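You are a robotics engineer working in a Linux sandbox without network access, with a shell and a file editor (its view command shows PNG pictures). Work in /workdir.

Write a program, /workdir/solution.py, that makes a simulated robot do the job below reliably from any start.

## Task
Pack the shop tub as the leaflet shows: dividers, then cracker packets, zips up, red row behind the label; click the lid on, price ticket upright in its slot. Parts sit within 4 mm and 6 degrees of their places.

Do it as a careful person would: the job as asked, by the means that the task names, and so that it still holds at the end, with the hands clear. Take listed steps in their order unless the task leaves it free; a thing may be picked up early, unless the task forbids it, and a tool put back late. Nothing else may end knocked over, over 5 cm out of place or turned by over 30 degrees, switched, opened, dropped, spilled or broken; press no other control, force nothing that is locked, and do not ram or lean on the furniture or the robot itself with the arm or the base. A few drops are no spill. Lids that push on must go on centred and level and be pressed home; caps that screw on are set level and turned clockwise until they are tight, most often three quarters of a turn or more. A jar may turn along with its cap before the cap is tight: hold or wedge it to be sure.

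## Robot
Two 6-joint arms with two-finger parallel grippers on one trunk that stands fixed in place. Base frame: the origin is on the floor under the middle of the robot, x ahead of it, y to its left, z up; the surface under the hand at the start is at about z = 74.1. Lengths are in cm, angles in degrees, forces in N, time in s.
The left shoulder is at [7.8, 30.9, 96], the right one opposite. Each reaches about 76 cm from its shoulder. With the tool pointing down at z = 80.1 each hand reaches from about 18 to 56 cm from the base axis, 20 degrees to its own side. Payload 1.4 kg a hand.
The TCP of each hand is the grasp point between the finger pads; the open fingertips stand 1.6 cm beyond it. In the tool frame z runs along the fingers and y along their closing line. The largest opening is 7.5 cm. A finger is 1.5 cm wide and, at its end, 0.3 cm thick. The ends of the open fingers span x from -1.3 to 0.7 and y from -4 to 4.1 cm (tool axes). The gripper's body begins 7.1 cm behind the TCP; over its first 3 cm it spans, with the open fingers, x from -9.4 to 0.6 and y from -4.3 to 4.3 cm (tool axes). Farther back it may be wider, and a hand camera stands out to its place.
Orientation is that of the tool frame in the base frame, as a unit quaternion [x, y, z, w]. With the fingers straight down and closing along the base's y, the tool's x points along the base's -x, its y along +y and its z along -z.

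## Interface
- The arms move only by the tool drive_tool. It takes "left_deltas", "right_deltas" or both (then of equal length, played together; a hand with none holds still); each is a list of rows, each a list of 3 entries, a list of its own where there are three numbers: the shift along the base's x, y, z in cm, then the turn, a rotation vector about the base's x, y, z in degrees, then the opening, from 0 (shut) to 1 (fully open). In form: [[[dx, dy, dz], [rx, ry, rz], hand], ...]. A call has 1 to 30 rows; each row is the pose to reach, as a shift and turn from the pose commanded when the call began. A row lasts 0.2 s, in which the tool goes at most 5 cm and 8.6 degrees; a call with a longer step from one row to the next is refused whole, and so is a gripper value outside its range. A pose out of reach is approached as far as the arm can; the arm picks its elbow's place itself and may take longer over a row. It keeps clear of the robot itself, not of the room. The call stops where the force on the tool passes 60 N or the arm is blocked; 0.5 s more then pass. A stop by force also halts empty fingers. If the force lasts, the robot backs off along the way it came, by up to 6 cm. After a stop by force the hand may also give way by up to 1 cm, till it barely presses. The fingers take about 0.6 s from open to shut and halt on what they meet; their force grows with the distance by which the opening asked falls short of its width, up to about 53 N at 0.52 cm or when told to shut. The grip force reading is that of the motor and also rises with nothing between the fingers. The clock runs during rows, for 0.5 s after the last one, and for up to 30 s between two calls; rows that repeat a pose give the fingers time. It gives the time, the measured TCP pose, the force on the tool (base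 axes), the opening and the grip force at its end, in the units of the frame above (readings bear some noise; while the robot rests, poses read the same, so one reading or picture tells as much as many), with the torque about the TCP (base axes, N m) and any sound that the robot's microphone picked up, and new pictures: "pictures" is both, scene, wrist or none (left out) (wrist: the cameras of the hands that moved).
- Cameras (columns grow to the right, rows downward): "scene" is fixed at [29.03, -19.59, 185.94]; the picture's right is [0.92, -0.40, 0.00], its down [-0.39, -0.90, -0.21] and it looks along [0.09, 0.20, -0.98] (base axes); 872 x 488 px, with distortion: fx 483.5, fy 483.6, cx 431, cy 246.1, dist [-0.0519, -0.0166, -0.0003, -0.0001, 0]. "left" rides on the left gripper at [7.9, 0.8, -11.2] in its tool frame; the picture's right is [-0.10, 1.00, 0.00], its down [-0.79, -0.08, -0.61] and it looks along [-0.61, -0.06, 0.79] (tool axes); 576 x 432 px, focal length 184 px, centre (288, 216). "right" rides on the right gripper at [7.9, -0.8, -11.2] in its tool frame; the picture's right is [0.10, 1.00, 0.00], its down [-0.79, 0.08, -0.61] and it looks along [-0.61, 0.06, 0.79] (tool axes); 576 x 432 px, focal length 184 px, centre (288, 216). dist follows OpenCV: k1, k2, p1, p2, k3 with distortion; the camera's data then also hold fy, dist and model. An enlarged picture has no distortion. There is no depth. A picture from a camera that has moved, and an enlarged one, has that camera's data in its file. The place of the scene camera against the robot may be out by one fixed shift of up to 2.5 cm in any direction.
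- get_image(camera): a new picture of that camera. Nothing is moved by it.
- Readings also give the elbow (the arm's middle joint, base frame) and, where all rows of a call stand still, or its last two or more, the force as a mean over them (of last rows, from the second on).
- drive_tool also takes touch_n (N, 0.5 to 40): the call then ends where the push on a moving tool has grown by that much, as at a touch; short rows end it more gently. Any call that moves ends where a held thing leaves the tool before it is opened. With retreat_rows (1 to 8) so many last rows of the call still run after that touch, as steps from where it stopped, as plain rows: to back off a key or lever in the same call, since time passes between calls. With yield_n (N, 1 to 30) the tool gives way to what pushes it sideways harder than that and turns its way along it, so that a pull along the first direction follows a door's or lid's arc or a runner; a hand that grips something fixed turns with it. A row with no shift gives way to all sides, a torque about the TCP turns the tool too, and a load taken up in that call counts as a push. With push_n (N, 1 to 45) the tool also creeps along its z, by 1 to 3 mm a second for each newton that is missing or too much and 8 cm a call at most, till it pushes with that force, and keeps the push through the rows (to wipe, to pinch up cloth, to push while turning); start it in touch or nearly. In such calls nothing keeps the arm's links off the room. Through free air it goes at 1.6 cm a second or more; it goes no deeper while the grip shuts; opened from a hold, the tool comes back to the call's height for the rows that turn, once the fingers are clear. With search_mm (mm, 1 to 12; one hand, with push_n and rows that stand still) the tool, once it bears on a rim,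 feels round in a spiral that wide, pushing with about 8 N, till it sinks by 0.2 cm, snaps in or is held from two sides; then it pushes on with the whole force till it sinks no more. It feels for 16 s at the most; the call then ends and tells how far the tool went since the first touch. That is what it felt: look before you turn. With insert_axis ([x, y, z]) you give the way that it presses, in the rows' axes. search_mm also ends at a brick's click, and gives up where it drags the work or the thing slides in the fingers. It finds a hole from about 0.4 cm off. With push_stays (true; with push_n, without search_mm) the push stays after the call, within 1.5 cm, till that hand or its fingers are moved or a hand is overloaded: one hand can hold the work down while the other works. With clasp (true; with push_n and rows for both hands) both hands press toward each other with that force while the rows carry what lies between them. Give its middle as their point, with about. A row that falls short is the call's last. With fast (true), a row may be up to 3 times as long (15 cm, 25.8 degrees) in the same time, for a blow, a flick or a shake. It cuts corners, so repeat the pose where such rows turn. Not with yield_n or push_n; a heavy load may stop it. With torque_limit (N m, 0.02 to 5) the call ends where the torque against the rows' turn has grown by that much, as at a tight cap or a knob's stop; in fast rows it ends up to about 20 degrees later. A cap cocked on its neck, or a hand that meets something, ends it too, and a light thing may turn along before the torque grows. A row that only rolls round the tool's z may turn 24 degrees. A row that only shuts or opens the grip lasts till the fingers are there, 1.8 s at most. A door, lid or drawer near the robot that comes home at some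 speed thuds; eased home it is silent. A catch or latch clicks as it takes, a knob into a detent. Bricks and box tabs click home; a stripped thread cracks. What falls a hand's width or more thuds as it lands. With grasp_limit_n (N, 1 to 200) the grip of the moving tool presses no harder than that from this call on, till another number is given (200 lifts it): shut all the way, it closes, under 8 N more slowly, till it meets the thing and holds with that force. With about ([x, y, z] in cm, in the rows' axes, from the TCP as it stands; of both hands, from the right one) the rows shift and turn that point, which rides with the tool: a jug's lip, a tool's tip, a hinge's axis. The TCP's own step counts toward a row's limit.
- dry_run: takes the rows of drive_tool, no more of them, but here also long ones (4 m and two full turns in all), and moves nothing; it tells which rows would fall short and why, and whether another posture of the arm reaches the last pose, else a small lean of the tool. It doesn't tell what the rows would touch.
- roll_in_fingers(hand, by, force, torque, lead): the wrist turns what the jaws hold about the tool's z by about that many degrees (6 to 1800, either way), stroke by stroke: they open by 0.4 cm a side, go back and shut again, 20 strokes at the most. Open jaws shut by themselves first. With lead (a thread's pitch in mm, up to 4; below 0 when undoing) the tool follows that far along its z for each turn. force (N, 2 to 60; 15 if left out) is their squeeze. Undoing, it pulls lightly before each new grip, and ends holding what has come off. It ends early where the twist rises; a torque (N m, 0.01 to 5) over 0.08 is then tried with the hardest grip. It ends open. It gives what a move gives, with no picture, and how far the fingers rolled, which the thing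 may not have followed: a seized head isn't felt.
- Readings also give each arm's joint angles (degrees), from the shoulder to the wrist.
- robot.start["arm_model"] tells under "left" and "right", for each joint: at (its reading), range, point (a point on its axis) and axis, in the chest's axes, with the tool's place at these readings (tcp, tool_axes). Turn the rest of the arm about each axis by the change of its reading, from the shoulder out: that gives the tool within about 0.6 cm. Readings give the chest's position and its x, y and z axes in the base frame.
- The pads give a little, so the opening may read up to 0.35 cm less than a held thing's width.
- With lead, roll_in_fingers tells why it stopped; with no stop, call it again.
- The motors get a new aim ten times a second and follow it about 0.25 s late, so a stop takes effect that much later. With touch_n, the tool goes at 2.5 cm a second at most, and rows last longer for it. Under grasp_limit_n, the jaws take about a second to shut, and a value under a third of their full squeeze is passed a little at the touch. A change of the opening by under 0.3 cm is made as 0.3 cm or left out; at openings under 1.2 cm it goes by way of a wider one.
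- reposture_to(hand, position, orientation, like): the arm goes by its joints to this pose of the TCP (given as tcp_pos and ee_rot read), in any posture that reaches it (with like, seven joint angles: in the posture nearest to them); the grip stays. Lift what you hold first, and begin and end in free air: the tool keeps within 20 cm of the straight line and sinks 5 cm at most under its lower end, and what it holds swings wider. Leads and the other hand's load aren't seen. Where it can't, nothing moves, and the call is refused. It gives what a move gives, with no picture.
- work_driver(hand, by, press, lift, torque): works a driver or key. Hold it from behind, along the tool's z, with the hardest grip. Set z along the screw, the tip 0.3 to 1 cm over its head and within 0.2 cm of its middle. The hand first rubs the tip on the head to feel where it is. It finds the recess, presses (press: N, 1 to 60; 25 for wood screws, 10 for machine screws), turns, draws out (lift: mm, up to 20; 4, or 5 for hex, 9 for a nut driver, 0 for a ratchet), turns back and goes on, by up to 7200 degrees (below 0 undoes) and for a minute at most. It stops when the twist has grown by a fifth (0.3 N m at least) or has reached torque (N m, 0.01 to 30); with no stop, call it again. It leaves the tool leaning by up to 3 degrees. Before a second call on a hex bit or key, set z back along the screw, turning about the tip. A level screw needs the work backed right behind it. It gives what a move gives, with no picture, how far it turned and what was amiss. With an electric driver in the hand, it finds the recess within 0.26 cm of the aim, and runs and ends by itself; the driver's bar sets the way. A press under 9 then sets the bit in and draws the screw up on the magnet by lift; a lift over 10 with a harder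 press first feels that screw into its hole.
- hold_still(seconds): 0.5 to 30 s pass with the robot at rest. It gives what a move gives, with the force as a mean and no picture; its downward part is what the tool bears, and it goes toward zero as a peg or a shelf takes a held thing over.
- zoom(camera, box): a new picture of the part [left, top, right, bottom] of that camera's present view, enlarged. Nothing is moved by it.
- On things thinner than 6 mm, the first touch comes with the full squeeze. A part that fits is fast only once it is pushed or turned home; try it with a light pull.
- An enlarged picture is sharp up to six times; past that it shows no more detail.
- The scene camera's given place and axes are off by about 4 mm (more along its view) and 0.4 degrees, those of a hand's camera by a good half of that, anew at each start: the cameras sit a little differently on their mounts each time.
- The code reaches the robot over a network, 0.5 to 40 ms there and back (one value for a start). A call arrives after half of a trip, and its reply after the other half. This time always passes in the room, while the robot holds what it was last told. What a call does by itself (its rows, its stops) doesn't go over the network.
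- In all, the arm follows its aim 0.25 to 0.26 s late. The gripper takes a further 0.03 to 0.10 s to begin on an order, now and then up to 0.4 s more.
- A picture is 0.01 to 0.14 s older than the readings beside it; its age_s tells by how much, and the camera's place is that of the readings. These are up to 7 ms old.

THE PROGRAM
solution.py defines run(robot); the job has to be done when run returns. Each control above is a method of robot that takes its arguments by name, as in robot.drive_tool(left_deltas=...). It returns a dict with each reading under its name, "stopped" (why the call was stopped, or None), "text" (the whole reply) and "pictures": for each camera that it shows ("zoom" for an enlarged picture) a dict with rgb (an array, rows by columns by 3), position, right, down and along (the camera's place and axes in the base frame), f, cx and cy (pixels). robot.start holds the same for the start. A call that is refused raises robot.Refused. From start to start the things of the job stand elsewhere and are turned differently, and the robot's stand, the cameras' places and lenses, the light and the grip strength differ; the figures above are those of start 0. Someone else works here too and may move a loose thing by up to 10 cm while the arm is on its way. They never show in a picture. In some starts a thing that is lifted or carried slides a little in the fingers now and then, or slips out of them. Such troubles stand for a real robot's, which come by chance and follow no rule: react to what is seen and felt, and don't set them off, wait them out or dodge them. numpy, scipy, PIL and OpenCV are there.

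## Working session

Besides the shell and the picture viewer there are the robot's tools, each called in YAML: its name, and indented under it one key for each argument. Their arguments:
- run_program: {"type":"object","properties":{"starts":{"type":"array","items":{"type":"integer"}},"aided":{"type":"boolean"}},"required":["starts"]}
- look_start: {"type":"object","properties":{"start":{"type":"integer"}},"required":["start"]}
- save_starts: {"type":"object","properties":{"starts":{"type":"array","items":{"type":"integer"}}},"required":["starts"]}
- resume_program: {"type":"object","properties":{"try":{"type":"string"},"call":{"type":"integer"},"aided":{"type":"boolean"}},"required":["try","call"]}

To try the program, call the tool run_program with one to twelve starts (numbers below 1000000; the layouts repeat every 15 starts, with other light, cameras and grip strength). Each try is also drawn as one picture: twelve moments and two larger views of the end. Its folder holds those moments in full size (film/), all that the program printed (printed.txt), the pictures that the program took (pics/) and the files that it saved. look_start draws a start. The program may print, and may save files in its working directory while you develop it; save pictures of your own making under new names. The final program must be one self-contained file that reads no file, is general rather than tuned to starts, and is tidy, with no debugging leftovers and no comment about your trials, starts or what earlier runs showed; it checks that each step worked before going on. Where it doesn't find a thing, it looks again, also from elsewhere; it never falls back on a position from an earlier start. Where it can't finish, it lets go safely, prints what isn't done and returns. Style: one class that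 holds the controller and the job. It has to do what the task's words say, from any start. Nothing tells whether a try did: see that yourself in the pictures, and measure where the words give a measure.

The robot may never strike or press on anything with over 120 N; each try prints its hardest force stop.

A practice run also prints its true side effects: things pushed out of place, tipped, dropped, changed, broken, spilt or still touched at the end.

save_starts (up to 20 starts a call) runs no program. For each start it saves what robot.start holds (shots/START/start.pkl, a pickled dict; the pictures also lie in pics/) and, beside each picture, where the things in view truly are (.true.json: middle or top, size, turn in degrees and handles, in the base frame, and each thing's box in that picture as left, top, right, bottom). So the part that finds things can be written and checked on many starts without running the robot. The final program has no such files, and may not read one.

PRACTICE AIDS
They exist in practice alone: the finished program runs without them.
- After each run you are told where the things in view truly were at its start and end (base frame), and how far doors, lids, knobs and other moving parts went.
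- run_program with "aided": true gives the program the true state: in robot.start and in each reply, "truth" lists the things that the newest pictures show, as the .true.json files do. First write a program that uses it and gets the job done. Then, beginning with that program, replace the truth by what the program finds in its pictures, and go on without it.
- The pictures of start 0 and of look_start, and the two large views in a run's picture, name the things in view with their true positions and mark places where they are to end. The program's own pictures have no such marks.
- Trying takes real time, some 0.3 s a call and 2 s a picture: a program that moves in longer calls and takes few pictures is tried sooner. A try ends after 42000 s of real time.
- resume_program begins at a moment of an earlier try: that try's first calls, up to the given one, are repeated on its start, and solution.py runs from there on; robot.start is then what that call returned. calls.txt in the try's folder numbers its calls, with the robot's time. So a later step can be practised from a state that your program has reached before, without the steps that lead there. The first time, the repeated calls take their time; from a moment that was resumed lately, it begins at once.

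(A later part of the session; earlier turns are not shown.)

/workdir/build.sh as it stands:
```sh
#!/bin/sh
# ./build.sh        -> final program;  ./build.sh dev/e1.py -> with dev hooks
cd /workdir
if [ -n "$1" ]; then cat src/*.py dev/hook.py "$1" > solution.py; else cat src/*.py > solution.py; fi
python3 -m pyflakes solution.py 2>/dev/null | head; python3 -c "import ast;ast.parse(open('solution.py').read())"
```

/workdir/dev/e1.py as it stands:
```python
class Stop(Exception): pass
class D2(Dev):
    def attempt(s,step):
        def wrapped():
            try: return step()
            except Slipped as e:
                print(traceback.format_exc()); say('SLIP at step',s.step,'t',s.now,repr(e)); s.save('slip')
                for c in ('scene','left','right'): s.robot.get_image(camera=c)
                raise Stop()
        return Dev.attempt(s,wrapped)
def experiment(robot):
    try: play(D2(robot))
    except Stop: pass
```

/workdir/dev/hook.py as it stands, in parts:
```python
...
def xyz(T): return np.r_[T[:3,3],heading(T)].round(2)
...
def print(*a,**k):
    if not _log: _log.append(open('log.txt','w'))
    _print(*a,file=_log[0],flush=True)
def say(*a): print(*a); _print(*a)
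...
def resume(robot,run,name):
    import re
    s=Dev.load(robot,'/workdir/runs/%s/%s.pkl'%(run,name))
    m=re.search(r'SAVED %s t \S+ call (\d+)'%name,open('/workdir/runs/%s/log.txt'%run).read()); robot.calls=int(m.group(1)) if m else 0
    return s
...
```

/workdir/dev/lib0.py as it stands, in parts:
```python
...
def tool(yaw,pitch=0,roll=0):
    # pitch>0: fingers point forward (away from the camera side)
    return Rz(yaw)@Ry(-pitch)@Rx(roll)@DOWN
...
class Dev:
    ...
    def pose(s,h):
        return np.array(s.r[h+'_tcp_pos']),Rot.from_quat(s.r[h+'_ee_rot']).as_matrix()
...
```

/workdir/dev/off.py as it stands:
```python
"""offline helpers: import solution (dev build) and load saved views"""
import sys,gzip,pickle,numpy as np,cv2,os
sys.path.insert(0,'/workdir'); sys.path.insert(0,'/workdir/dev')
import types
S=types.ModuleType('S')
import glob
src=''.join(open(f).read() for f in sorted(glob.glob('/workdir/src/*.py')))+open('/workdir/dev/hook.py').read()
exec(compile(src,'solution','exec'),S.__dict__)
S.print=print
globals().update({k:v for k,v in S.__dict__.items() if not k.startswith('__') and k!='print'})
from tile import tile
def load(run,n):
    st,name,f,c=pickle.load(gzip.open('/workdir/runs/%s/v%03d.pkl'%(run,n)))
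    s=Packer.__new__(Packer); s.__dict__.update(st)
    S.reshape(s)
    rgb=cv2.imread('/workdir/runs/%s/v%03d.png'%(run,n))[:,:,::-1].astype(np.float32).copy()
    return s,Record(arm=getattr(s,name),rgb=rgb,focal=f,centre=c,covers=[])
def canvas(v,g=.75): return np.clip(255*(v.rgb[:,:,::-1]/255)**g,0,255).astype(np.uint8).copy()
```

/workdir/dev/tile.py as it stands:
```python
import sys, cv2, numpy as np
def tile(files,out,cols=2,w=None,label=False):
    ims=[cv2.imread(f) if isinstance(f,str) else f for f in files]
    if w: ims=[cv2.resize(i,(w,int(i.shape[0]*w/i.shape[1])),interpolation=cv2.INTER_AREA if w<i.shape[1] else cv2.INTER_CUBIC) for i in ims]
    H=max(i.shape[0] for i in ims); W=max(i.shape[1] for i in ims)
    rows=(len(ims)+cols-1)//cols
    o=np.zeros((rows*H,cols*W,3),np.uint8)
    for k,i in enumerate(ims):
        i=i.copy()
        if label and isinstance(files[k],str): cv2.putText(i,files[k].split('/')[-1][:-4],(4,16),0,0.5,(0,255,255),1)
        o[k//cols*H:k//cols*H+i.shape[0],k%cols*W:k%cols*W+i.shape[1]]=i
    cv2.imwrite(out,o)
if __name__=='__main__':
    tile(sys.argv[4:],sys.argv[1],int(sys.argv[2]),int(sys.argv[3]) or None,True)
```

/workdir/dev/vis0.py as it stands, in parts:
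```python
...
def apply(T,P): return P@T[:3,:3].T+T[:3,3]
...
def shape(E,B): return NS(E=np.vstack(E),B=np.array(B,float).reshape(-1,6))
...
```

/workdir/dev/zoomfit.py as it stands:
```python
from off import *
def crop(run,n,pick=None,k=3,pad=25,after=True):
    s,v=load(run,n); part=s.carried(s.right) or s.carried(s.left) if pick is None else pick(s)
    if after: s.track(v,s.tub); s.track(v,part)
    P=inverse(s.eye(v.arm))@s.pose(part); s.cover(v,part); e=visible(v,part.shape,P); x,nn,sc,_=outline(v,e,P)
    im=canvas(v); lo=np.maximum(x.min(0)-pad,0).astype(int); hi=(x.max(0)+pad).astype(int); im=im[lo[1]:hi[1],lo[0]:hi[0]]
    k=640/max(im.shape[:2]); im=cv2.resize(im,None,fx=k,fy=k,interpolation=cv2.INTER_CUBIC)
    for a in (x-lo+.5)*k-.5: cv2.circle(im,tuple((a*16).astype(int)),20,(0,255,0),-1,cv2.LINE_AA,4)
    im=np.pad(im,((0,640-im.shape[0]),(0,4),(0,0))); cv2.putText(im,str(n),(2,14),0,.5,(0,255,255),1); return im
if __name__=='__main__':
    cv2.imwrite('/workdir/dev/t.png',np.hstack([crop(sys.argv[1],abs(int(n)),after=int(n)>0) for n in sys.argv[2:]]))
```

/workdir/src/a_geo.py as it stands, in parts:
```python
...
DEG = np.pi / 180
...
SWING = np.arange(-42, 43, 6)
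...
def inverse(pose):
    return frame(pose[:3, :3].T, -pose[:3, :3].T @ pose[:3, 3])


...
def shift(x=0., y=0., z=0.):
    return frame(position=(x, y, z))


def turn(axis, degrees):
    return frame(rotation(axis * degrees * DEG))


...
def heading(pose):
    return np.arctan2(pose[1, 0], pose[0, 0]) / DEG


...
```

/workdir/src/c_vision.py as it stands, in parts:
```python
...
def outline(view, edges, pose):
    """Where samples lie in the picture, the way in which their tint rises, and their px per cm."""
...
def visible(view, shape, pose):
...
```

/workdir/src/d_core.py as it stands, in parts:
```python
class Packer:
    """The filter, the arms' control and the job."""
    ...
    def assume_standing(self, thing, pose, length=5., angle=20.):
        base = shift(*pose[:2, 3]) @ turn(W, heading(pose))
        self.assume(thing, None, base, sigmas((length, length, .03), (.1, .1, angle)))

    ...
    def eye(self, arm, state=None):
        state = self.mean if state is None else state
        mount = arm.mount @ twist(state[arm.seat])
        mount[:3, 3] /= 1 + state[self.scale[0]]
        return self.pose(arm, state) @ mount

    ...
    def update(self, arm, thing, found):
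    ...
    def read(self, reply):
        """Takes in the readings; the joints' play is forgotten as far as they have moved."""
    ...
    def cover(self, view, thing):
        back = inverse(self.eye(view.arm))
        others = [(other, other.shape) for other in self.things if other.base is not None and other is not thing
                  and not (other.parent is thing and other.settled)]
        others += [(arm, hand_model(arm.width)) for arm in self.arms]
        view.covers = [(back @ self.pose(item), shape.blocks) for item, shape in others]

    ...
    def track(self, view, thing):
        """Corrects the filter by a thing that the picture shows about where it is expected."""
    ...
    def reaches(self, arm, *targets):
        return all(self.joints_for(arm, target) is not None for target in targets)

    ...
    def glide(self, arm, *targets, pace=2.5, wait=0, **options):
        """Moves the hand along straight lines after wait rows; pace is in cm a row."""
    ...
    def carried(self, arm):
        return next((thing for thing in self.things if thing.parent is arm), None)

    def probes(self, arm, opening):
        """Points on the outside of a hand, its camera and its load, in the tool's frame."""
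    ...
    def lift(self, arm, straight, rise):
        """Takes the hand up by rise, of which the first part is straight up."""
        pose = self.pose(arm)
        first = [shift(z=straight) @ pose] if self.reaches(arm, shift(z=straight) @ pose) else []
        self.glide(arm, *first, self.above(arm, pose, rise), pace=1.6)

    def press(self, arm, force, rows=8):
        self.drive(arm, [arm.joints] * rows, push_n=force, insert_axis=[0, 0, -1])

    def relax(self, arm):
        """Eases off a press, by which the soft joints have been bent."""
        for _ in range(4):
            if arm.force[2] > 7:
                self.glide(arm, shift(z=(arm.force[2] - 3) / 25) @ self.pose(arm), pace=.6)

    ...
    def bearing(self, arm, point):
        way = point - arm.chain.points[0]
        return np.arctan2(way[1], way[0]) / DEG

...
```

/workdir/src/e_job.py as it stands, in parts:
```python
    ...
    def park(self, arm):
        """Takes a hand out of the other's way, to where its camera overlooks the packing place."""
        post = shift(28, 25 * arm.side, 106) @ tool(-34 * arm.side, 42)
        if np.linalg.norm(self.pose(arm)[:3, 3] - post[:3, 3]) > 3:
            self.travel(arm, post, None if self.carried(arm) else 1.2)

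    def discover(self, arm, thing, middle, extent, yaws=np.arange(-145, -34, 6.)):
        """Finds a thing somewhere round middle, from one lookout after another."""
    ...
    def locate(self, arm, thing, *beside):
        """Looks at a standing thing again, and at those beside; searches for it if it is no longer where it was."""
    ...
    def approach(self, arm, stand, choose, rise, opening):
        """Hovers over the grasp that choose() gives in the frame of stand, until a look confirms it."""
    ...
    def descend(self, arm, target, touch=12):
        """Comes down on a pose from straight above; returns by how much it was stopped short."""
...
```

```bash
cd /workdir && grep -vE "tub ok|^  File|^    |cand" runs/031_start25/log.txt | cut -c1-150 | sed -n 18,48p; cd dev; python3 zoomfit.py 031_start25 $(grep -m3 -E "red packet (ok|FAIL)" ../runs/031_start25/log.txt | awk '{n=substr($1,2)+0; if (NR==1) printf "-%d ",n; printf "%d ",n}')
```

```text
t390.5 r [ 41.61 -34.51  77.72] err [-0.16 -0.04 -0.09  0.08  0.24  0.04] w 1.83 F [0.2 0.1 0.2]   
t392.2 r [ 41.54 -34.44  86.66] err [-0.06  0.08 -0.07 -0.1   0.19  0.35] w 1.83 F [ 0.3 -0.5 -1.3]   
  v122 r JOLT tray ok sc 0.89 n 247 sur 1.4 d [ 1.31  0.09 -0.1  -0.22  0.   -0.37] f 491
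t398.3 r [ 58.04 -20.75  89.62] err [ 0.02 -0.02  0.02  0.04 -0.1  -0.34] w 2.42 F [-1.6 -1.   0. ]   
  v123 r JOLT tray ok sc 0.60 n 126 sur 11.8 d [ 0.05  1.63 -0.07  0.41  0.05  1.4 ] f 316
t401.4 r [ 59.19 -20.57  86.79] err [-0.06  0.05  0.1  -0.39  0.24 -0.28] w 2.42 F [0.9 0.  0.3]   
  v124 r track tray ok sc 0.69 n 141 sur 2.4 d [ 0.03  0.33 -0.    0.32  0.02 -0.09] f 308
t402.8 r [ 59.43 -20.68  87.07] err [ 0.01 -0.03 -0.18  0.18  0.58  0.38] w 2.42 F [ 2.   0.8 -0.7]   
t404.3 r [ 59.31 -20.6   84.84] err [ 0.02  0.04  0.16  0.2  -0.37  0.2 ] w 2.42 F [-2.1 -0.6  0.5] {'touch_n': 12}  
t406.4 r [ 59.3  -20.63  84.75] err [-0.02 -0.03 -0.08 -0.    0.    0.  ] w 0.07 F [-1.5  0.3 -0.6] {'grasp_limit_n': 12}  
t407.7 r [ 59.3  -20.57  87.46] err [ 0.01  0.06 -0.09 -0.08 -0.08 -0.02] w 0.07 F [ 3.   0.8 -0.6]   
t411.3 r [31.64  5.33 94.61] err [ 0.02 -0.13  0.01 -0.14  0.08  0.02] w 0.07 F [ 0.7  0.2 -0.2]   
  v125 l JOLT red packet ok sc 0.69 n 50 sur 2.0 d [-1.09 -0.07 -0.51 -0.46  3.4   0.  ] f 577
t412.8 r [31.69  4.99 95.2 ] err [ 0.04  0.02  0.1   0.53 -0.2  -0.1 ] w 0.07 F [-0.1 -1.6 -0.7] {'touch_n': 8}  
  v126 l track red packet ok sc 0.72 n 50 sur 0.4 d [-0.03  0.09  0.08  0.14 -0.27 -0.1 ] f 603
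  v127 r track red packet ok sc 0.76 n 40 sur 0.2 d [-0.09 -0.03  0.06 -0.08  0.22  0.09] f 332
est [-6.28 -4.25 14.91  0.33  0.34 -0.13] true [-6.37 -4.22 15.06] 3 0.0 [5.36 2.06 8.46]
red cracker packet [ 0.13 -4.23  4.64] 0 0.0
red cracker packet [-6.37 -4.22 15.06] 3 0.0
red cracker packet [ 6.22 -4.34  4.64] 0 0.0
short divider [3.1  0.15 3.1 ] 0 90.0
short divider [-3.09  0.16  3.1 ] 0 90.0
long divider [-0.05  2.99  3.1 ] 1 0.0
   miss [-0.2   0.14  0.21  0.33  0.34 -0.13] own [-1.17 -0.04 -0.22 -0.25  3.29  0.01]
t414.9 r [31.68  4.91 94.92] err [ 0.04  0.07  0.03 -0.16 -0.15 -0.12] w 0.07 F [ 0.1 -0.7 -1.4] {'touch_n': 8}  
  v128 l track red packet ok sc 0.77 n 53 sur 0.1 d [ 0.01 -0.    0.01 -0.07 -0.07 -0.05] f 603
  v129 r track red packet ok sc 0.69 n 36 sur 0.0 d [-0.01 -0.    0.01 -0.    0.01  0.01] f 324
est [-6.18 -4.32 14.77  0.09 -0.26 -0.13] true [-6.26 -4.22 14.86] 4 0.0 [5.36 2.06 8.46]
   miss [-0.06  0.05  0.07  0.09 -0.26 -0.13] own [-1.17 -0.04 -0.18 -0.3   3.18 -0.06]
t419.2 r [31.43  4.89 89.71] err [-0.14  0.12  4.02 -0.01  0.31  0.02] w 0.07 F [-0.6  0.2 -1.1] {'touch_n': 8} stopped in row 3 (right hand): the for
est [-6.24 -4.66  9.51 -0.39 -0.02  0.06] true [-5.96 -4.64  9.7 ] 8 0.0 [5.36 2.06 8.46]
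```

View /workdir/dev/t.png

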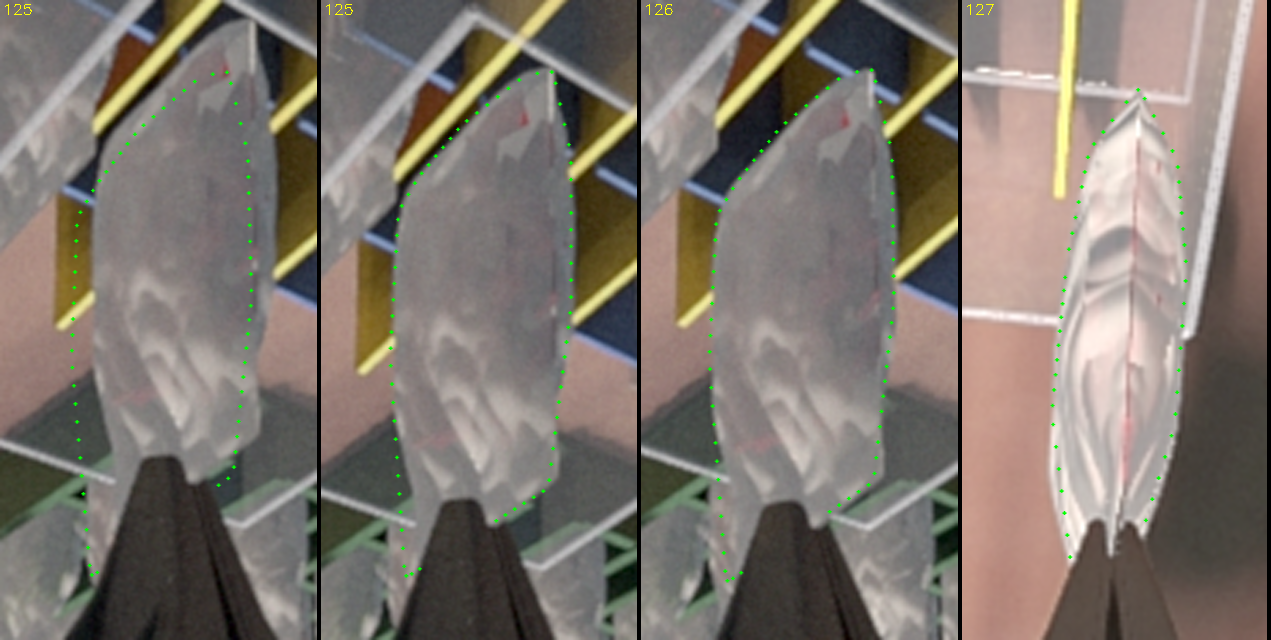

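```bash
cd /workdir/dev && python3 - <<'EOF'
from off import *
out=[]
for n in (128,129):
    s,v=load('031_start25',n); part=s.carried(s.right); s.track(v,s.tub); s.cover(v,part); im=canvas(v); k=3.4; lo=None
    for pitch,col in ((0,(0,255,0)),(-4,(0,0,255)),(4,(255,128,0))):
        P=inverse(s.eye(v.arm))@s.pose(part)@shift(-.08*(pitch!=0),0,4.24+.09*(pitch!=0))@turn(V,pitch)@shift(z=-4.24)
        x=outline(v,visible(v,part.shape,P),P)[0]
        if lo is None: lo=np.maximum(x.min(0)-18,0).astype(int); hi=(x.max(0)+18).astype(int); base=cv2.resize(im[lo[1]:hi[1],lo[0]:hi[0]],None,fx=k,fy=k,interpolation=cv2.INTER_CUBIC)
        b=base.copy()
        for a in (x-lo+.5)*k-.5: cv2.circle(b,tuple((a*16).astype(int)),16,col,-1,cv2.LINE_AA,4)
        out.append(b)
h=max(o.shape[0] for o in out); cv2.imwrite('t.png',np.hstack([np.pad(o,((0,h-o.shape[0]),(0,3),(0,0))) for o in out]))
EOF
```

```text
(no output)
```

View /workdir/dev/t.png

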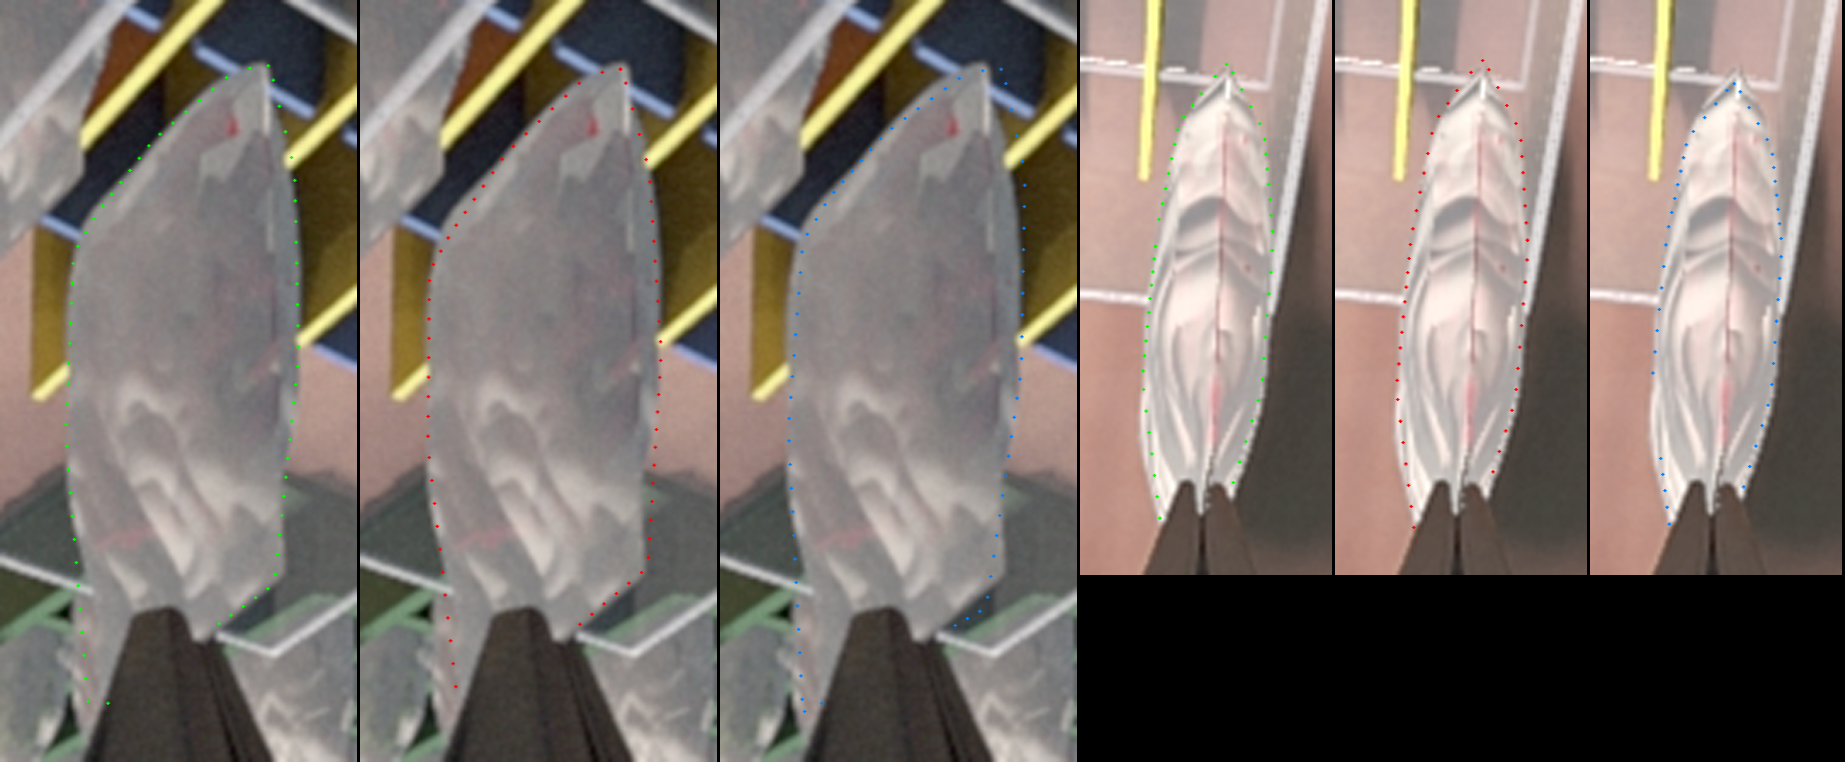

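```bash
cd /workdir && grep -E "STEP|tray" runs/029_start26/log.txt | awk '/STEP 7/{f=1} f' | cut -c1-110 | head -22; echo; grep -B6 "Traceback" runs/029_start24/log.txt | head -8| cut -c1-150; tail -5 runs/029_start24/calls.txt | cut -c1-400; ls runs/029_start24/pics | tail -6
```

```text
=== STEP 7 red packet
  v092 r track tray ok sc 0.63 n 153 sur 1.2 d [-0.05 -0.29 -0.09 -0.21 -0.05  0.12] f 358
=== STEP 8 red packet
  v104 r track tray ok sc 0.68 n 187 sur 2.0 d [ 0.29 -0.02 -0.15 -0.12 -0.27 -0.03] f 324
  v105 r track tray ok sc 0.65 n 164 sur 0.6 d [-0.62 -0.13 -0.08 -0.09 -0.12  2.  ] f 324
  v106 r track tray ok sc 0.48 n 85 sur 0.7 d [-0.13  0.12 -0.06  0.09  0.07  0.08] f 316
  v107 r track tray ok sc 0.52 n 92 sur 0.4 d [-0.01  0.1   0.07  0.11  0.01 -0.04] f 316
  v108 r track tray ok sc 0.47 n 82 sur 0.2 d [-0.04  0.08  0.01  0.1   0.04  0.  ] f 316
  v109 r track tray ok sc 0.49 n 86 sur 0.5 d [ 0.1   0.11  0.04  0.12 -0.07 -0.07] f 316
  v110 r track tray ok sc 0.45 n 77 sur 0.1 d [ 0.04  0.   -0.   -0.02 -0.04 -0.08] f 316
  v111 r track tray ok sc 0.48 n 88 sur 0.2 d [ 0.07  0.04  0.01  0.04 -0.06 -0.02] f 316
  v112 r track tray ok sc 0.52 n 93 sur 0.1 d [-0.03  0.03 -0.02  0.04  0.02  0.01] f 316
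  v113 r track tray ok sc 0.51 n 92 sur 0.0 d [-0.01  0.04  0.02  0.06  0.   -0.  ] f 316
=== STEP 9 red packet
  v121 r track tray ok sc 0.64 n 179 sur 2.4 d [ 0.3  -0.16 -0.08 -0.28 -0.31 -0.02] f 349
=== STEP 10 orange packet
  v136 r track tray ok sc 0.48 n 99 sur 0.6 d [ 0.   -0.15 -0.12 -0.23 -0.03 -0.  ] f 260
  v137 r track tray ok sc 0.49 n 103 sur 0.9 d [ 0.15 -0.08 -0.12 -0.16 -0.16 -0.08] f 265
  v138 r track tray ok sc 0.49 n 103 sur 0.9 d [-0.01 -0.16 -0.14 -0.25 -0.02  0.05] f 265
  v139 r track tray ok sc 0.48 n 104 sur 0.7 d [-0.08 -0.13 -0.09 -0.18  0.03  0.1 ] f 260
  v140 r track tray ok sc 0.46 n 96 sur 0.4 d [ 0.05 -0.09 -0.1  -0.16 -0.05 -0.06] f 265
  v141 r track tray ok sc 0.48 n 100 sur 0.1 d [ 0.02 -0.05 -0.04 -0.07 -0.03 -0.01] f 265

t369.5 r [ 46.9  -36.87  89.02] err [-0.14  0.14  0.13 -0.01  0.01 -0.27] w 2.42 F [0.2 0.4 0. ]   
  v100 r track tray ok sc 0.78 n 234 sur 1.2 d [ 0.11 -0.17 -0.1  -0.3  -0.15  0.02] f 349
t371.2 r [ 47.02 -37.11  86.32] err [ 0.1   0.09  0.06  0.19 -0.14 -0.32] w 2.42 F [-0.1  0.6  0.6]   
t372.8 r [ 46.93 -37.2   83.93] err [-0.01 -0.01  0.14 -0.11  0.27 -0.01] w 2.42 F [ 0.2  0.6 -0.5] {'touch_n': 12}  
t375.0 r [ 46.93 -37.33  83.82] err [-0.   -0.14 -0.11 -0.03 -0.25  0.03] w 0.08 F [0.9 0.9 3.8] {'grasp_limit_n': 12}  
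t376.5 r [ 46.88 -37.34  90.5 ] err [-0.05  0.01 -0.32  0.03  0.25 -0.03] w 0.08 F [0.4 0.7 0.4]   
Traceback (most recent call last):
--
234 376.5 s drive_tool
235 380.9 s drive_tool
236 380.9 s get_image
237 380.9 s get_image
238 381.0 s get_image
272_scene.json
272_scene.png
273_left.json
273_left.png
274_right.json
274_right.png
```

```bash
cd /workdir && R=runs/029_start2; python3 dev/tile.py dev/t.png 2 600 ${R}6/o104.jpg ${R}6/o105.jpg ${R}4/pics/272_scene.png ${R}4/pics/274_right.png;  awk '/STEP 8/{f=1} f' runs/029_start26/log.txt | head -12 | cut -c1-140
```

```text
=== STEP 8 red packet
t328.3 r [ 46.2  -18.49  85.98] err [ 0.07 -0.04  0.26 -0.31 -0.11  0.06] w 1.85 F [-2.4 -0.7 -0.9]   
  v104 r track tray ok sc 0.68 n 187 sur 2.0 d [ 0.29 -0.02 -0.15 -0.12 -0.27 -0.03] f 324
t330.2 r [ 46.1  -18.66  79.33] err [ 0.03  0.01  0.01  0.39  0.   -0.15] w 1.85 F [-0.1  0.   0.3]   
t331.7 r [ 46.14 -18.6   76.75] err [ 0.    0.02 -0.14  0.22  0.26 -0.15] w 1.85 F [ 0.2 -0.8  1. ] {'touch_n': 12}  
t332.4 r [ 46.04 -18.59  76.8 ] err [-0.1   0.02 -0.11 -0.07  0.04 -0.1 ] w 1.85 F [ 1.4 -0.1 -0.6]   
t334.5 r [ 46.03 -18.61  76.87] err [-0.01 -0.02  0.07 -0.06  0.26 -0.03] w 0.42 F [-0.5 -0.2  0.3] {'grasp_limit_n': 30}  
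t337.5 r [ 40.25 -24.4   76.94] err [ 0.12  0.19  0.05  0.27 -0.32  1.54] w 0.42 F [ 0.3  1.  -1.6]   
t338.6 r [ 40.16 -24.49  76.92] err [-0.08 -0.08 -0.02 -0.37 -0.02 -1.18] w 1.82 F [0.4 0.2 0.3]   
t340.3 r [ 40.14 -24.59  85.83] err [-0.02 -0.1  -0.08 -0.    0.   -0.  ] w 1.82 F [ 0.  -0.3 -1.2]   
  v105 r track tray ok sc 0.65 n 164 sur 0.6 d [-0.62 -0.13 -0.08 -0.09 -0.12  2.  ] f 324
t344.9 r [ 57.55 -19.81  88.73] err [ 0.11 -0.08  0.09 -0.25 -0.47 -0.23] w 2.42 F [-2.9 -0.9  0.3]   
```

View /workdir/dev/t.png

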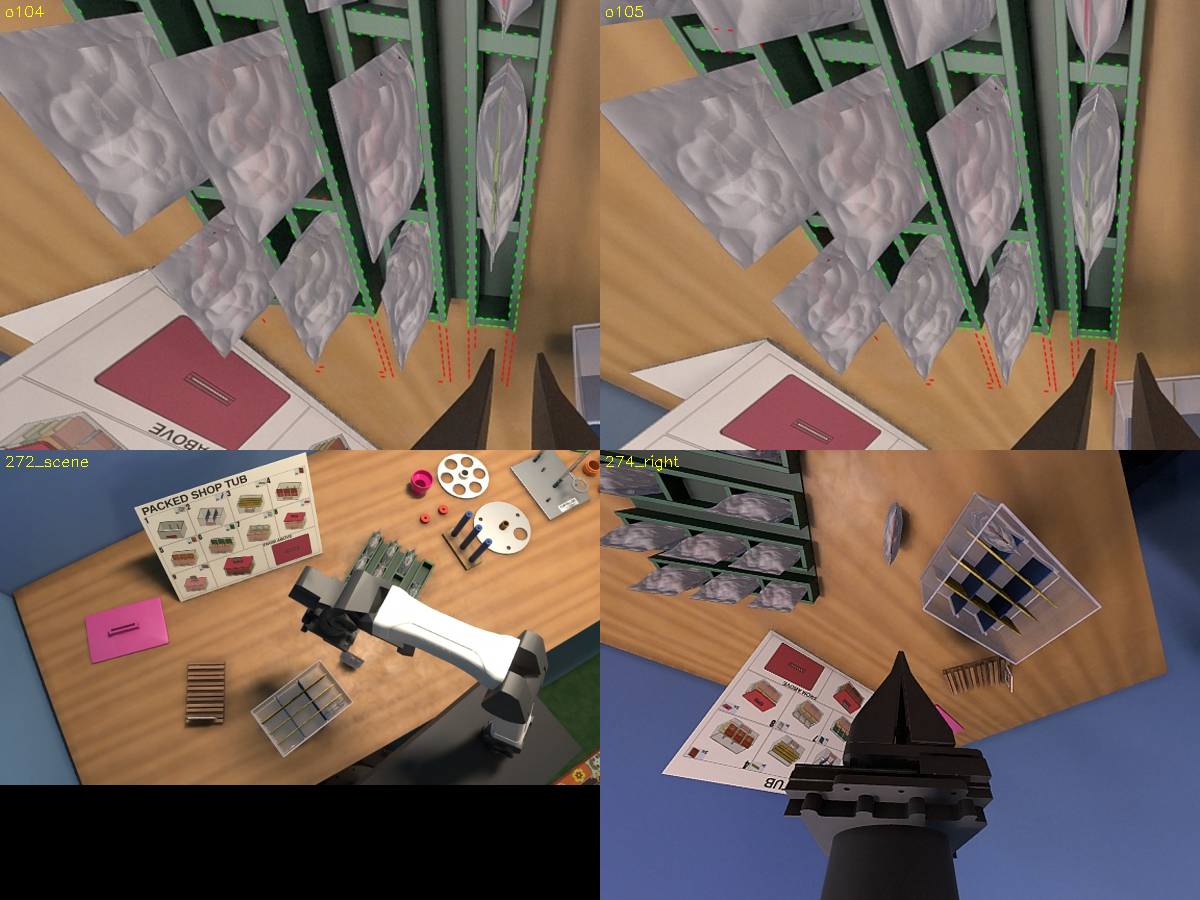

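```bash
cd /workdir && grep -E "tray|TINTS" runs/029_start26/log.txt | head -16 | cut -c1-120; for r in runs/029_*; do echo $r $(grep -m1 -A99 "STEP 0" $r/log.txt | grep -E "tray" | head -7 | grep -oE "sc \S+" | cut -c4- | tr '\n' ' ') $(grep TINTS $r/log.txt | cut -c7-18 | tr '\n' ' '); done;  R=runs/029_start26; python3 dev/tile.py dev/t.png 2 600 $R/o001.jpg $R/o002.jpg
```

```text
  v001 r cand 2.5s [  54.77  -22.86   72.95 -104.53] tray ok sc 0.75 n 98 sur 0.6 d [0. 0. 0. 0. 0. 0.] f 260
  v002 r cand 3.3s [  56.7   -16.36   73.06 -104.56] tray ok sc 0.69 n 108 sur 1.2 d [0. 0. 0. 0. 0. 0.] f 632
  v003 r track tray ok sc 0.61 n 117 sur 0.3 d [-0.15 -0.12  0.02  0.17 -0.09 -0.03] f 390
  v004 r track tray ok sc 0.63 n 162 sur 1.6 d [-0.11 -0.39 -0.18 -0.06  0.18  0.14] f 358
  v005 r track tray ok sc 0.61 n 187 sur 1.3 d [ 0.24  0.13 -0.01  0.29  0.07 -0.21] f 379
  v006 r track tray ok sc 0.55 n 103 sur 0.5 d [ 0.06  0.21  0.06  0.31 -0.06 -0.08] f 349
  v007 r track tray ok sc 0.66 n 86 sur 0.9 d [-0.02  0.19  0.03  0.11  0.19 -0.17] f 553
  v008 r track tray ok sc 0.63 n 114 sur 0.7 d [ 0.15  0.14  0.    0.11 -0.11 -0.17] f 577
  v010 r track tray ok sc 0.62 n 163 sur 0.9 d [ 0.16  0.07 -0.08  0.04 -0.04 -0.21] f 474
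  v012 r track tray ok sc 0.66 n 103 sur 0.1 d [-0.08  0.03  0.08  0.07  0.04  0.07] f 553
TINTS rrgogwogworw [[1.4, -2.1], [-0.8, 2.6], [-2.5, 2.0], [3.6, -7.7], [-2.0, 2.7], [-1.2, 2.9], [3.7, -7.5], [-2.4, 2.
  v014 r track tray ok sc 0.64 n 179 sur 0.2 d [ 0.1   0.03 -0.02  0.02 -0.1  -0.05] f 379
TINTS rrgogwogworw [[1.3, -1.9], [-0.9, 2.7], [-2.4, 2.0], [3.5, -7.2], [-1.9, 2.8], [-1.1, 3.0], [3.8, -7.7], [-2.3, 2.
  v016 r track tray ok sc 0.62 n 104 sur 0.1 d [-0.05  0.04  0.03  0.08  0.12 -0.03] f 553
TINTS rrgogrogwoww [[1.8, -3.0], [-0.8, 2.8], [-2.4, 2.2], [3.4, -6.9], [-1.9, 2.9], [-1.1, 3.1], [3.8, -7.4], [-2.4, 2.
  v018 r track tray ok sc 0.56 n 83 sur 0.4 d [-0.18 -0.    0.04  0.02  0.15  0.13] f 663
runs/029_start15 0.89 0.97 0.95 0.99 0.79 0.85 0.99 ogrwrwgogrwo
runs/029_start16 0.91 0.97 0.91 0.94 0.86 0.87 0.99 ogrwrwgogrwo
runs/029_start17 0.84 0.95 0.81 0.96 0.82 0.74 0.91 ogrwrwgogrwo ogrwrwgogrwo
runs/029_start18 0.87 0.95 0.89 0.92 0.90 0.91 0.99 ogrwrwgogrwo
runs/029_start21 0.73 0.90 0.72 0.92 0.77 0.79 0.89 ogrwrwgogrwo ogrwrwgogrwo ogrwrwgogrwo ogrwrwgogrwo
runs/029_start22 0.94 0.97 0.88 0.90 0.80 0.78 0.98 ogrwrwgogrwo ogrwrwgogrwo ogrwrwgogrwo ogrwrwgogrwo
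runs/029_start23 0.73 0.78 0.75 0.81 0.77 0.68 0.82 ogrwrwgogrwo
runs/029_start24 0.90 0.89 0.81 0.96 0.90 0.90 0.98 ogrwrwgogrwo
runs/029_start25 0.82 0.92 0.84 0.91 0.56 0.65 0.99 ogrwrwgogrwo ogrwrwgogrwo ogrwrwgogrwo ogrwrwgogrwo
runs/029_start26 0.75 0.69 0.61 0.63 0.61 0.55 0.66 rrgogwogworw rrgogwogworw rrgogrogwoww orgogwogwrrw
runs/029_start28 0.71 0.95 0.72 0.91 0.79 0.67 0.94 ogrwrwgogrwo ogrwrwgogrwo ogrwrwgogrwo ogrwrwgogrwo
runs/029_start29 0.91 0.98 0.83 0.92 0.79 0.74 0.97 ogrwrwgogrwo
```

View /workdir/dev/t.png

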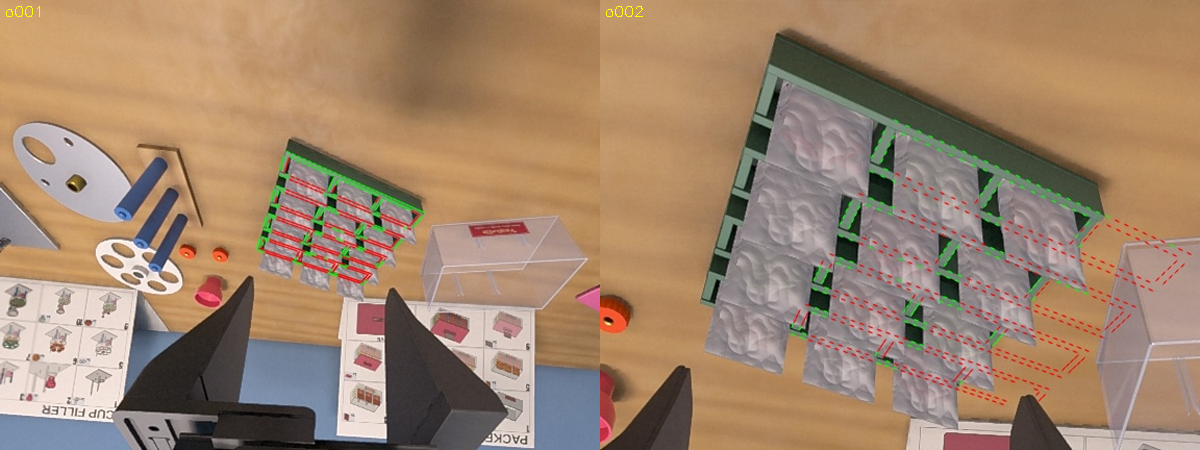

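```bash
cd /workdir && python3 - <<'EOF'
import json,glob,numpy as np
for s in range(15):
    for k in (s,s+30):
        T=[t for f in glob.glob(f'shots/{k}/pics/*.true.json') for t in json.load(open(f))['things'] if t['name']=='shop tub lid']
        if T: c=T[0]['centre']; print(s,c[:2],'r %.1f'%np.hypot(c[0]-6,c[1]-30),'rel yaw %.0f'%(T[0]['yaw']-np.degrees(np.arctan2(c[1]-30,c[0]-6))),end=' | '); break
EOF
grep "SAVED s19" runs/029_start18/log.txt
cat > dev/e2.py <<'EOF'
def experiment(robot):
    s=resume(robot,'029_start18','s19'); arm,lid=s.left,s.lid
    s.park(s.right); s.discover(arm, lid, s.pose(lid)[:2, 3], (12, 12), heading(s.pose(lid)) + SWING)
    def drag(spot,dist,force,yaw=-90):
        inward=-turn(W, s.bearing(arm, s.pose(lid)[:3, 3]))[:3, 0]; way=inward*dist
        def choose():
            pose = s.pose(lid); point = apply(pose, spot)
            for tilt in range(0, 71, 5):
                lean = turn(W, s.bearing(arm, point)) @ turn(V, -tilt) @ tool(yaw, 15)
                hand = shift(*(point - 1.6 * lean[:3, 2])) @ lean
                if s.reaches(arm, shift(z=2) @ hand, shift(z=-1) @ hand, shift(*way) @ hand):
                    s.tilt=tilt; return inverse(pose) @ hand
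        grasp = s.approach(arm, lid, choose, 5., 0.); p0=xyz(s.pose(lid))
        s.descend(arm, shift(z=-.6) @ s.pose(lid) @ grasp, 5)
        start = s.pose(arm); s.press(arm,force); z=s.pose(arm)[2,3]-(s.pose(lid)@grasp)[2,3]; F0=arm.force
        s.glide(arm, shift(*way) @ s.pose(arm), pace=.4, wait=1, push_n=force, insert_axis=[0, 0, -1]); F=arm.force; d=(s.pose(arm)-start)[:3,3]
        s.assume_standing(lid, s.pose(lid), 1.2, 7.); s.relax(arm); s.lift(arm, 2, 7); s.locate(arm, lid)
        say('force',force,'yaw',yaw,'tilt',s.tilt,'z %.2f'%z,F0,F,'hand',d,'lid',xyz(s.pose(lid))-p0)
    drag((0,-4,.9),3.5,6); drag((0,-4,.9),5,14);  drag((0,-4,.9),3,2); drag((0,-4,.9),3.5,6,-65)
EOF
./build.sh dev/e2.py
```

```text
SAVED s19 t 631.8 call 455
```

resume_program:
  try: "029_start18"
  call: 455

```text
start 18: the program ran to its end; ended at 696 s after 42 calls; force stops 0; side effects: none; picture: runs/032_start18/film.png
truly, at the start (base frame, cm): shop tub middle [57.9, 5.0, 78.4], turned -95.0 degrees; red cracker packet middle [50.2, -17.9, 78.4], turned -96.0 degrees; red cracker packet middle [60.8, -12.0, 78.4], turned -96.0 degrees; red cracker packet middle [44.5, -24.4, 78.4], turned -96.0 degrees; orange cracker packet middle [46.0, -10.4, 78.4], turned -96.0 degrees; orange cracker packet middle [59.3, -26.0, 78.4], turned -96.0 degrees; orange cracker packet middle [55.1, -18.5, 78.4], turned -96.0 degrees; green cracker packet middle [55.9, -11.5, 78.4], turned -96.0 degrees; green cracker packet middle [45.3, -17.4, 78.4], turned -96.0 degrees; green cracker packet middle [54.4, -25.5, 78.4], turned -96.0 degrees; white cracker packet middle [60.1, -19.0, 78.4], turned -96.0 degrees; white cracker packet middle [51.0, -10.9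, 78.4], turned -96.0 degrees; white cracker packet middle [49.5, -24.9, 78.4], turned -96.0 degrees; short divider middle [45.9, 32.4, 76.8], turned -118.0 degrees; short divider middle [48.2, 31.2, 76.8], turned -118.0 degrees; long divider middle [50.4, 30.0, 76.8], turned -118.0 degrees
truly, at the end (base frame, cm): shop tub middle [33.2, -0.4, 78.4], turned -89.0 degrees; red cracker packet middle [28.8, -0.6, 78.2], turned -89.0 degrees; red cracker packet middle [28.7, 5.5, 78.2], turned -88.0 degrees; red cracker packet middle [29.0, -6.7, 78.2], turned -89.0 degrees; orange cracker packet middle [31.9, -6.7, 78.2], turned -88.0 degrees; orange cracker packet middle [31.7, 5.6, 78.2], turned -89.0 degrees; orange cracker packet middle [31.9, -0.5, 78.2], turned -88.0 degrees; green cracker packet middle [34.9, -0.5, 78.2], turned -89.0 degrees; green cracker packet middle [35.1, -6.7, 78.2], turned -89.0 degrees; green cracker packet middle [34.6, 5.8, 78.2], turned -89.0 degrees; white cracker packet middle [37.7, 5.8, 78.2], turned -89.0 degrees; white cracker packet middle [37.9, -6.6, 78.2], turned -89.0 degrees; white cracker packet middle [37.8, -0.4, 78.2], turned -89.0 degrees; short divider middle [33.4, -3.6, 76.6], turned -179.0 degrees; short divider middle [33.2, 2.7, 76.6], turned -179.0 degrees; long divider middle [36.2, -0.3, 76.6], turned -89.0 degrees
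force 6 yaw -90 tilt 45 z -0.33 [-0.5 -1.2  3.4] [ 0.8 -0.4  5.3] hand [-1.86 -0.13 -0.44] lid [ 0.11 -0.16 -0.01  0.56]
force 14 yaw -90 tilt 45 z -0.57 [-1.8  0.3  7.3] [ 3.8  0.7 10.9] hand [-1.29 -0.05 -1.03] lid [-0.19  0.07  0.    0.47]
force 2 yaw -90 tilt 45 z -0.09 [-0.2  0.4  2.8] [ 1.2 -0.1  2.3] hand [-2.35 -0.19 -0.09] lid [-0.05 -0.08  0.   -0.76]
force 6 yaw -65 tilt 40 z -0.12 [-2.8 -0.6  5.2] [1.1 0.  4.9] hand [-1.83  0.04 -0.24] lid [-0.01 -0.01  0.    0.11]
real 49 s
```

```bash
cd /workdir && python3 - <<'EOF'
import pickle,numpy as np
L=pickle.load(open('dev/layouts.pkl','rb')); print(type(L), L[0] if not isinstance(L,dict) else list(L.items())[0])
EOF
```

```text
<class 'dict'> (0, {'tub': (52.2, 3.5, -78.0), 'tray': (np.float64(51.883333333333326), np.float64(-25.50833333333333), -62.0), 'rack': (46.5, 31.0, -127.0), 'z': 74.1, 's': 0.9642384105960264})
```

```bash
cd /workdir && for r in runs/029_* runs/023_*; do echo -n "${r##*start} "; grep -E "cand.*lid" $r/log.txt | sed -n 2p | sed -E 's/.*s \[(.*)\] lid.*/\1/' | awk '{r=sqrt(($1-6)^2+($2-30)^2); printf "x %.1f y %.1f r %.1f relyaw %.0f\n",$1,$2,r,$4-atan2($2-30,$1-6)*57.3}'; done; cd dev; python3 - <<'EOF'
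from off import *
s=Packer.__new__(Packer); s.__dict__.update(pickle.load(open('/workdir/runs/029_start18/s19.pkl','rb'))); arm=s.left
z0=s.pose(None)[2,3]; print('table',z0,'scale',s.mean[s.scale], arm.limits.tolist())
for yaw in (-110,-90,-70):
  for pitch in (15,0):
    out=[]
    for tilt in (40,50,55,60,65,70,75):
        lean=turn(W,4)@turn(V,-tilt)@tool(yaw,pitch); best=0; cl=0
        for r in np.arange(62,82,.25):
            hand=shift(*(np.array([6+r*np.cos(4*DEG),30+r*np.sin(4*DEG),z0+2.4])-1.6*lean[:3,2]))@lean
            if s.reaches(arm,hand,shift(z=1.5)@hand): best=r; cl=apply(hand,s.probes(arm,0))[:,2]; cl=cl[s.probes(arm,0)[:,2]<-3].min()-z0
        out.append('%d: %.1f (%.1f)'%(tilt,best,cl))
    print(yaw,pitch,'  '.join(out))
EOF
```

```text
15 x 76.1 y 33.9 r 70.2 relyaw -74
16 x 76.1 y 35.4 r 70.3 relyaw -138
17 x 74.4 y 28.7 r 68.4 relyaw -97
18 x 79.8 y 33.7 r 73.9 relyaw -78
21 x 72.1 y 31.4 r 66.1 relyaw -94
22 x 64.2 y 40.4 r 59.1 relyaw -75
23 x 80.5 y 26.0 r 74.6 relyaw -78
24 x 78.2 y 21.7 r 72.7 relyaw -105
25 x 81.3 y 38.2 r 75.8 relyaw -121
26 x 60.2 y 38.6 r 54.9 relyaw -118
28 x 72.0 y 51.6 r 69.5 relyaw -132
29 x 66.1 y 20.9 r 60.7 relyaw -96
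12 x 70.4 y 46.8 r 66.6 relyaw -106
4 x 74.9 y 33.4 r 69.0 relyaw -95
5 x 71.7 y 19.3 r 66.5 relyaw -75
table 73.62300310041029 scale [0.03] [[-145.0, 170.0], [-85.0, 115.0], [30.0, 172.0], [-85.0, 85.0], [5.0, 175.0], [-115.0, 115.0]]
-110 15 40: 68.2 (5.3)  50: 71.2 (3.9)  55: 72.8 (2.8)  60: 73.8 (1.7)  65: 74.5 (0.6)  70: 75.0 (-0.5)  75: 75.2 (-1.6)
-110 0 40: 69.5 (3.8)  50: 72.2 (1.9)  55: 73.2 (0.9)  60: 74.0 (-0.2)  65: 74.5 (-1.1)  70: 74.8 (-2.1)  75: 74.8 (-3.0)
-90 15 40: 68.8 (4.9)  50: 71.8 (3.8)  55: 73.0 (3.0)  60: 74.0 (2.1)  65: 74.8 (1.3)  70: 75.2 (0.5)  75: 75.2 (-0.3)
-90 0 40: 68.5 (5.1)  50: 71.5 (4.1)  55: 72.5 (3.2)  60: 73.5 (2.4)  65: 74.2 (1.5)  70: 74.5 (0.6)  75: 74.8 (-0.2)
-70 15 40: 69.5 (4.3)  50: 72.2 (2.4)  55: 73.5 (1.4)  60: 74.2 (0.5)  65: 75.0 (-0.5)  70: 75.2 (-1.4)  75: 75.2 (-2.3)
-70 0 40: 67.2 (5.1)  50: 70.5 (4.1)  55: 71.8 (3.3)  60: 73.0 (2.4)  65: 73.8 (1.5)  70: 74.5 (0.5)  75: 74.8 (-0.7)
```

```bash
cd /workdir && python3 - <<'EOF'
import re
t=open('dev/e2.py').read()
t=t.replace("for tilt in range(0, 71, 5):","for tilt in range(t0, 71, 2):").replace("yaw=-90):","yaw=-90,t0=0):").replace("shift(z=2) @ hand, shift(z=-1) @ hand, ","shift(z=.7) @ hand, ")
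t=re.sub(r"    drag\(\(0,-4.*","    drag((3,-5.3,.9),3.5,5); drag((0,-5.3,.9),3.5,5,t0=44); drag((0,-5.3,.9),3.5,5,t0=40); drag((0,-5.3,.9),3.5,5,t0=36);  drag((8,-5.3,.9),3.5,5); drag((-8,-5.3,.9),3.5,5)",t)
open('dev/e2.py','w').write(t)
EOF
./build.sh dev/e2.py; for r in runs/029_start{15,17,25,28}; do grep -B3 -A1 -m1 "'push_n': 6" $r/log.txt | head -0; awk '/STEP 20/{f=1} f' $r/log.txt | grep -E "push_n': 6|lid FAIL" | cut -c1-120 | head -5; echo; done
```

```text
t749.1 l [63.58 33.73 76.37] err [ 1.81  0.19 -0.16  0.67 -4.94 -0.66] w 0.0 F [1.1 0.  6.3] {'push_n': 6}  
t761.3 l [59.97 33.59 76.7 ] err [ 1.44  0.13 -0.15  0.25 -3.62 -0.56] w 0.0 F [ 1.9 -0.8  7.2] {'push_n': 6}  

t750.7 l [46.29 22.79 77.73] err [ 1.44 -0.24 -0.26 -0.33 -3.1  -0.61] w 0.0 F [1.9 0.3 7.3] {'push_n': 6}  
t766.1 l [62.53 29.93 76.69] err [ 2.26 -0.06 -0.61  0.35 -6.07 -0.83] w 0.0 F [ 2.3 -0.1  5.7] {'push_n': 6}  
t778.5 l [58.66 29.87 76.96] err [ 1.89 -0.02 -0.3   0.13 -4.31 -0.75] w 0.0 F [ 3.4 -1.2  5.1] {'push_n': 6}  
t879.8 l [53.33 23.19 77.88] err [-0.41 -0.01 -0.11  0.27  0.93  0.43] w 0.0 F [-2.9 -0.8  5.6] {'push_n': 6}  snap

t784.0 l [66.97 37.98 75.58] err [ 0.96  0.28 -2.27  0.89 -3.11 -0.26] w 0.0 F [2.  0.9 2.6] {'push_n': 6}  
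  v252 l track lid FAIL sc 0.17 n 16 sur 0.1 d [ 0.19  0.39  0.02  0.02  0.01 -0.34] f 301
t802.5 l [67.46 35.87 76.1 ] err [ 1.42  0.18 -0.96  1.08 -4.19 -0.25] w 0.0 F [ 2.  -0.1  4.2] {'push_n': 6}  
t818.9 l [62.01 34.35 76.69] err [ 1.24  0.12 -0.71  0.63 -2.58 -0.48] w 0.0 F [ 1.6 -0.7  4.3] {'push_n': 6}  

t687.8 l [60.54 48.43 76.11] err [ 2.48  0.84 -0.65  2.68 -5.87 -0.89] w 0.0 F [3.3 0.2 4.4] {'push_n': 6}  
t699.0 l [58.64 47.96 76.37] err [ 1.65  0.56 -0.27  1.36 -3.7  -0.57] w 0.0 F [3.5 1.3 3.4] {'push_n': 6}  
t708.4 l [58.4  48.05 76.4 ] err [ 1.41  0.51 -0.19  1.37 -3.42 -1.02] w 0.0 F [3.6 0.7 2.1] {'push_n': 6}  
t717.6 l [58.17 47.88 76.4 ] err [ 1.38  0.49 -0.16  1.23 -3.29 -0.56] w 0.0 F [ 3.4 -0.5  2.8] {'push_n': 6}  
```

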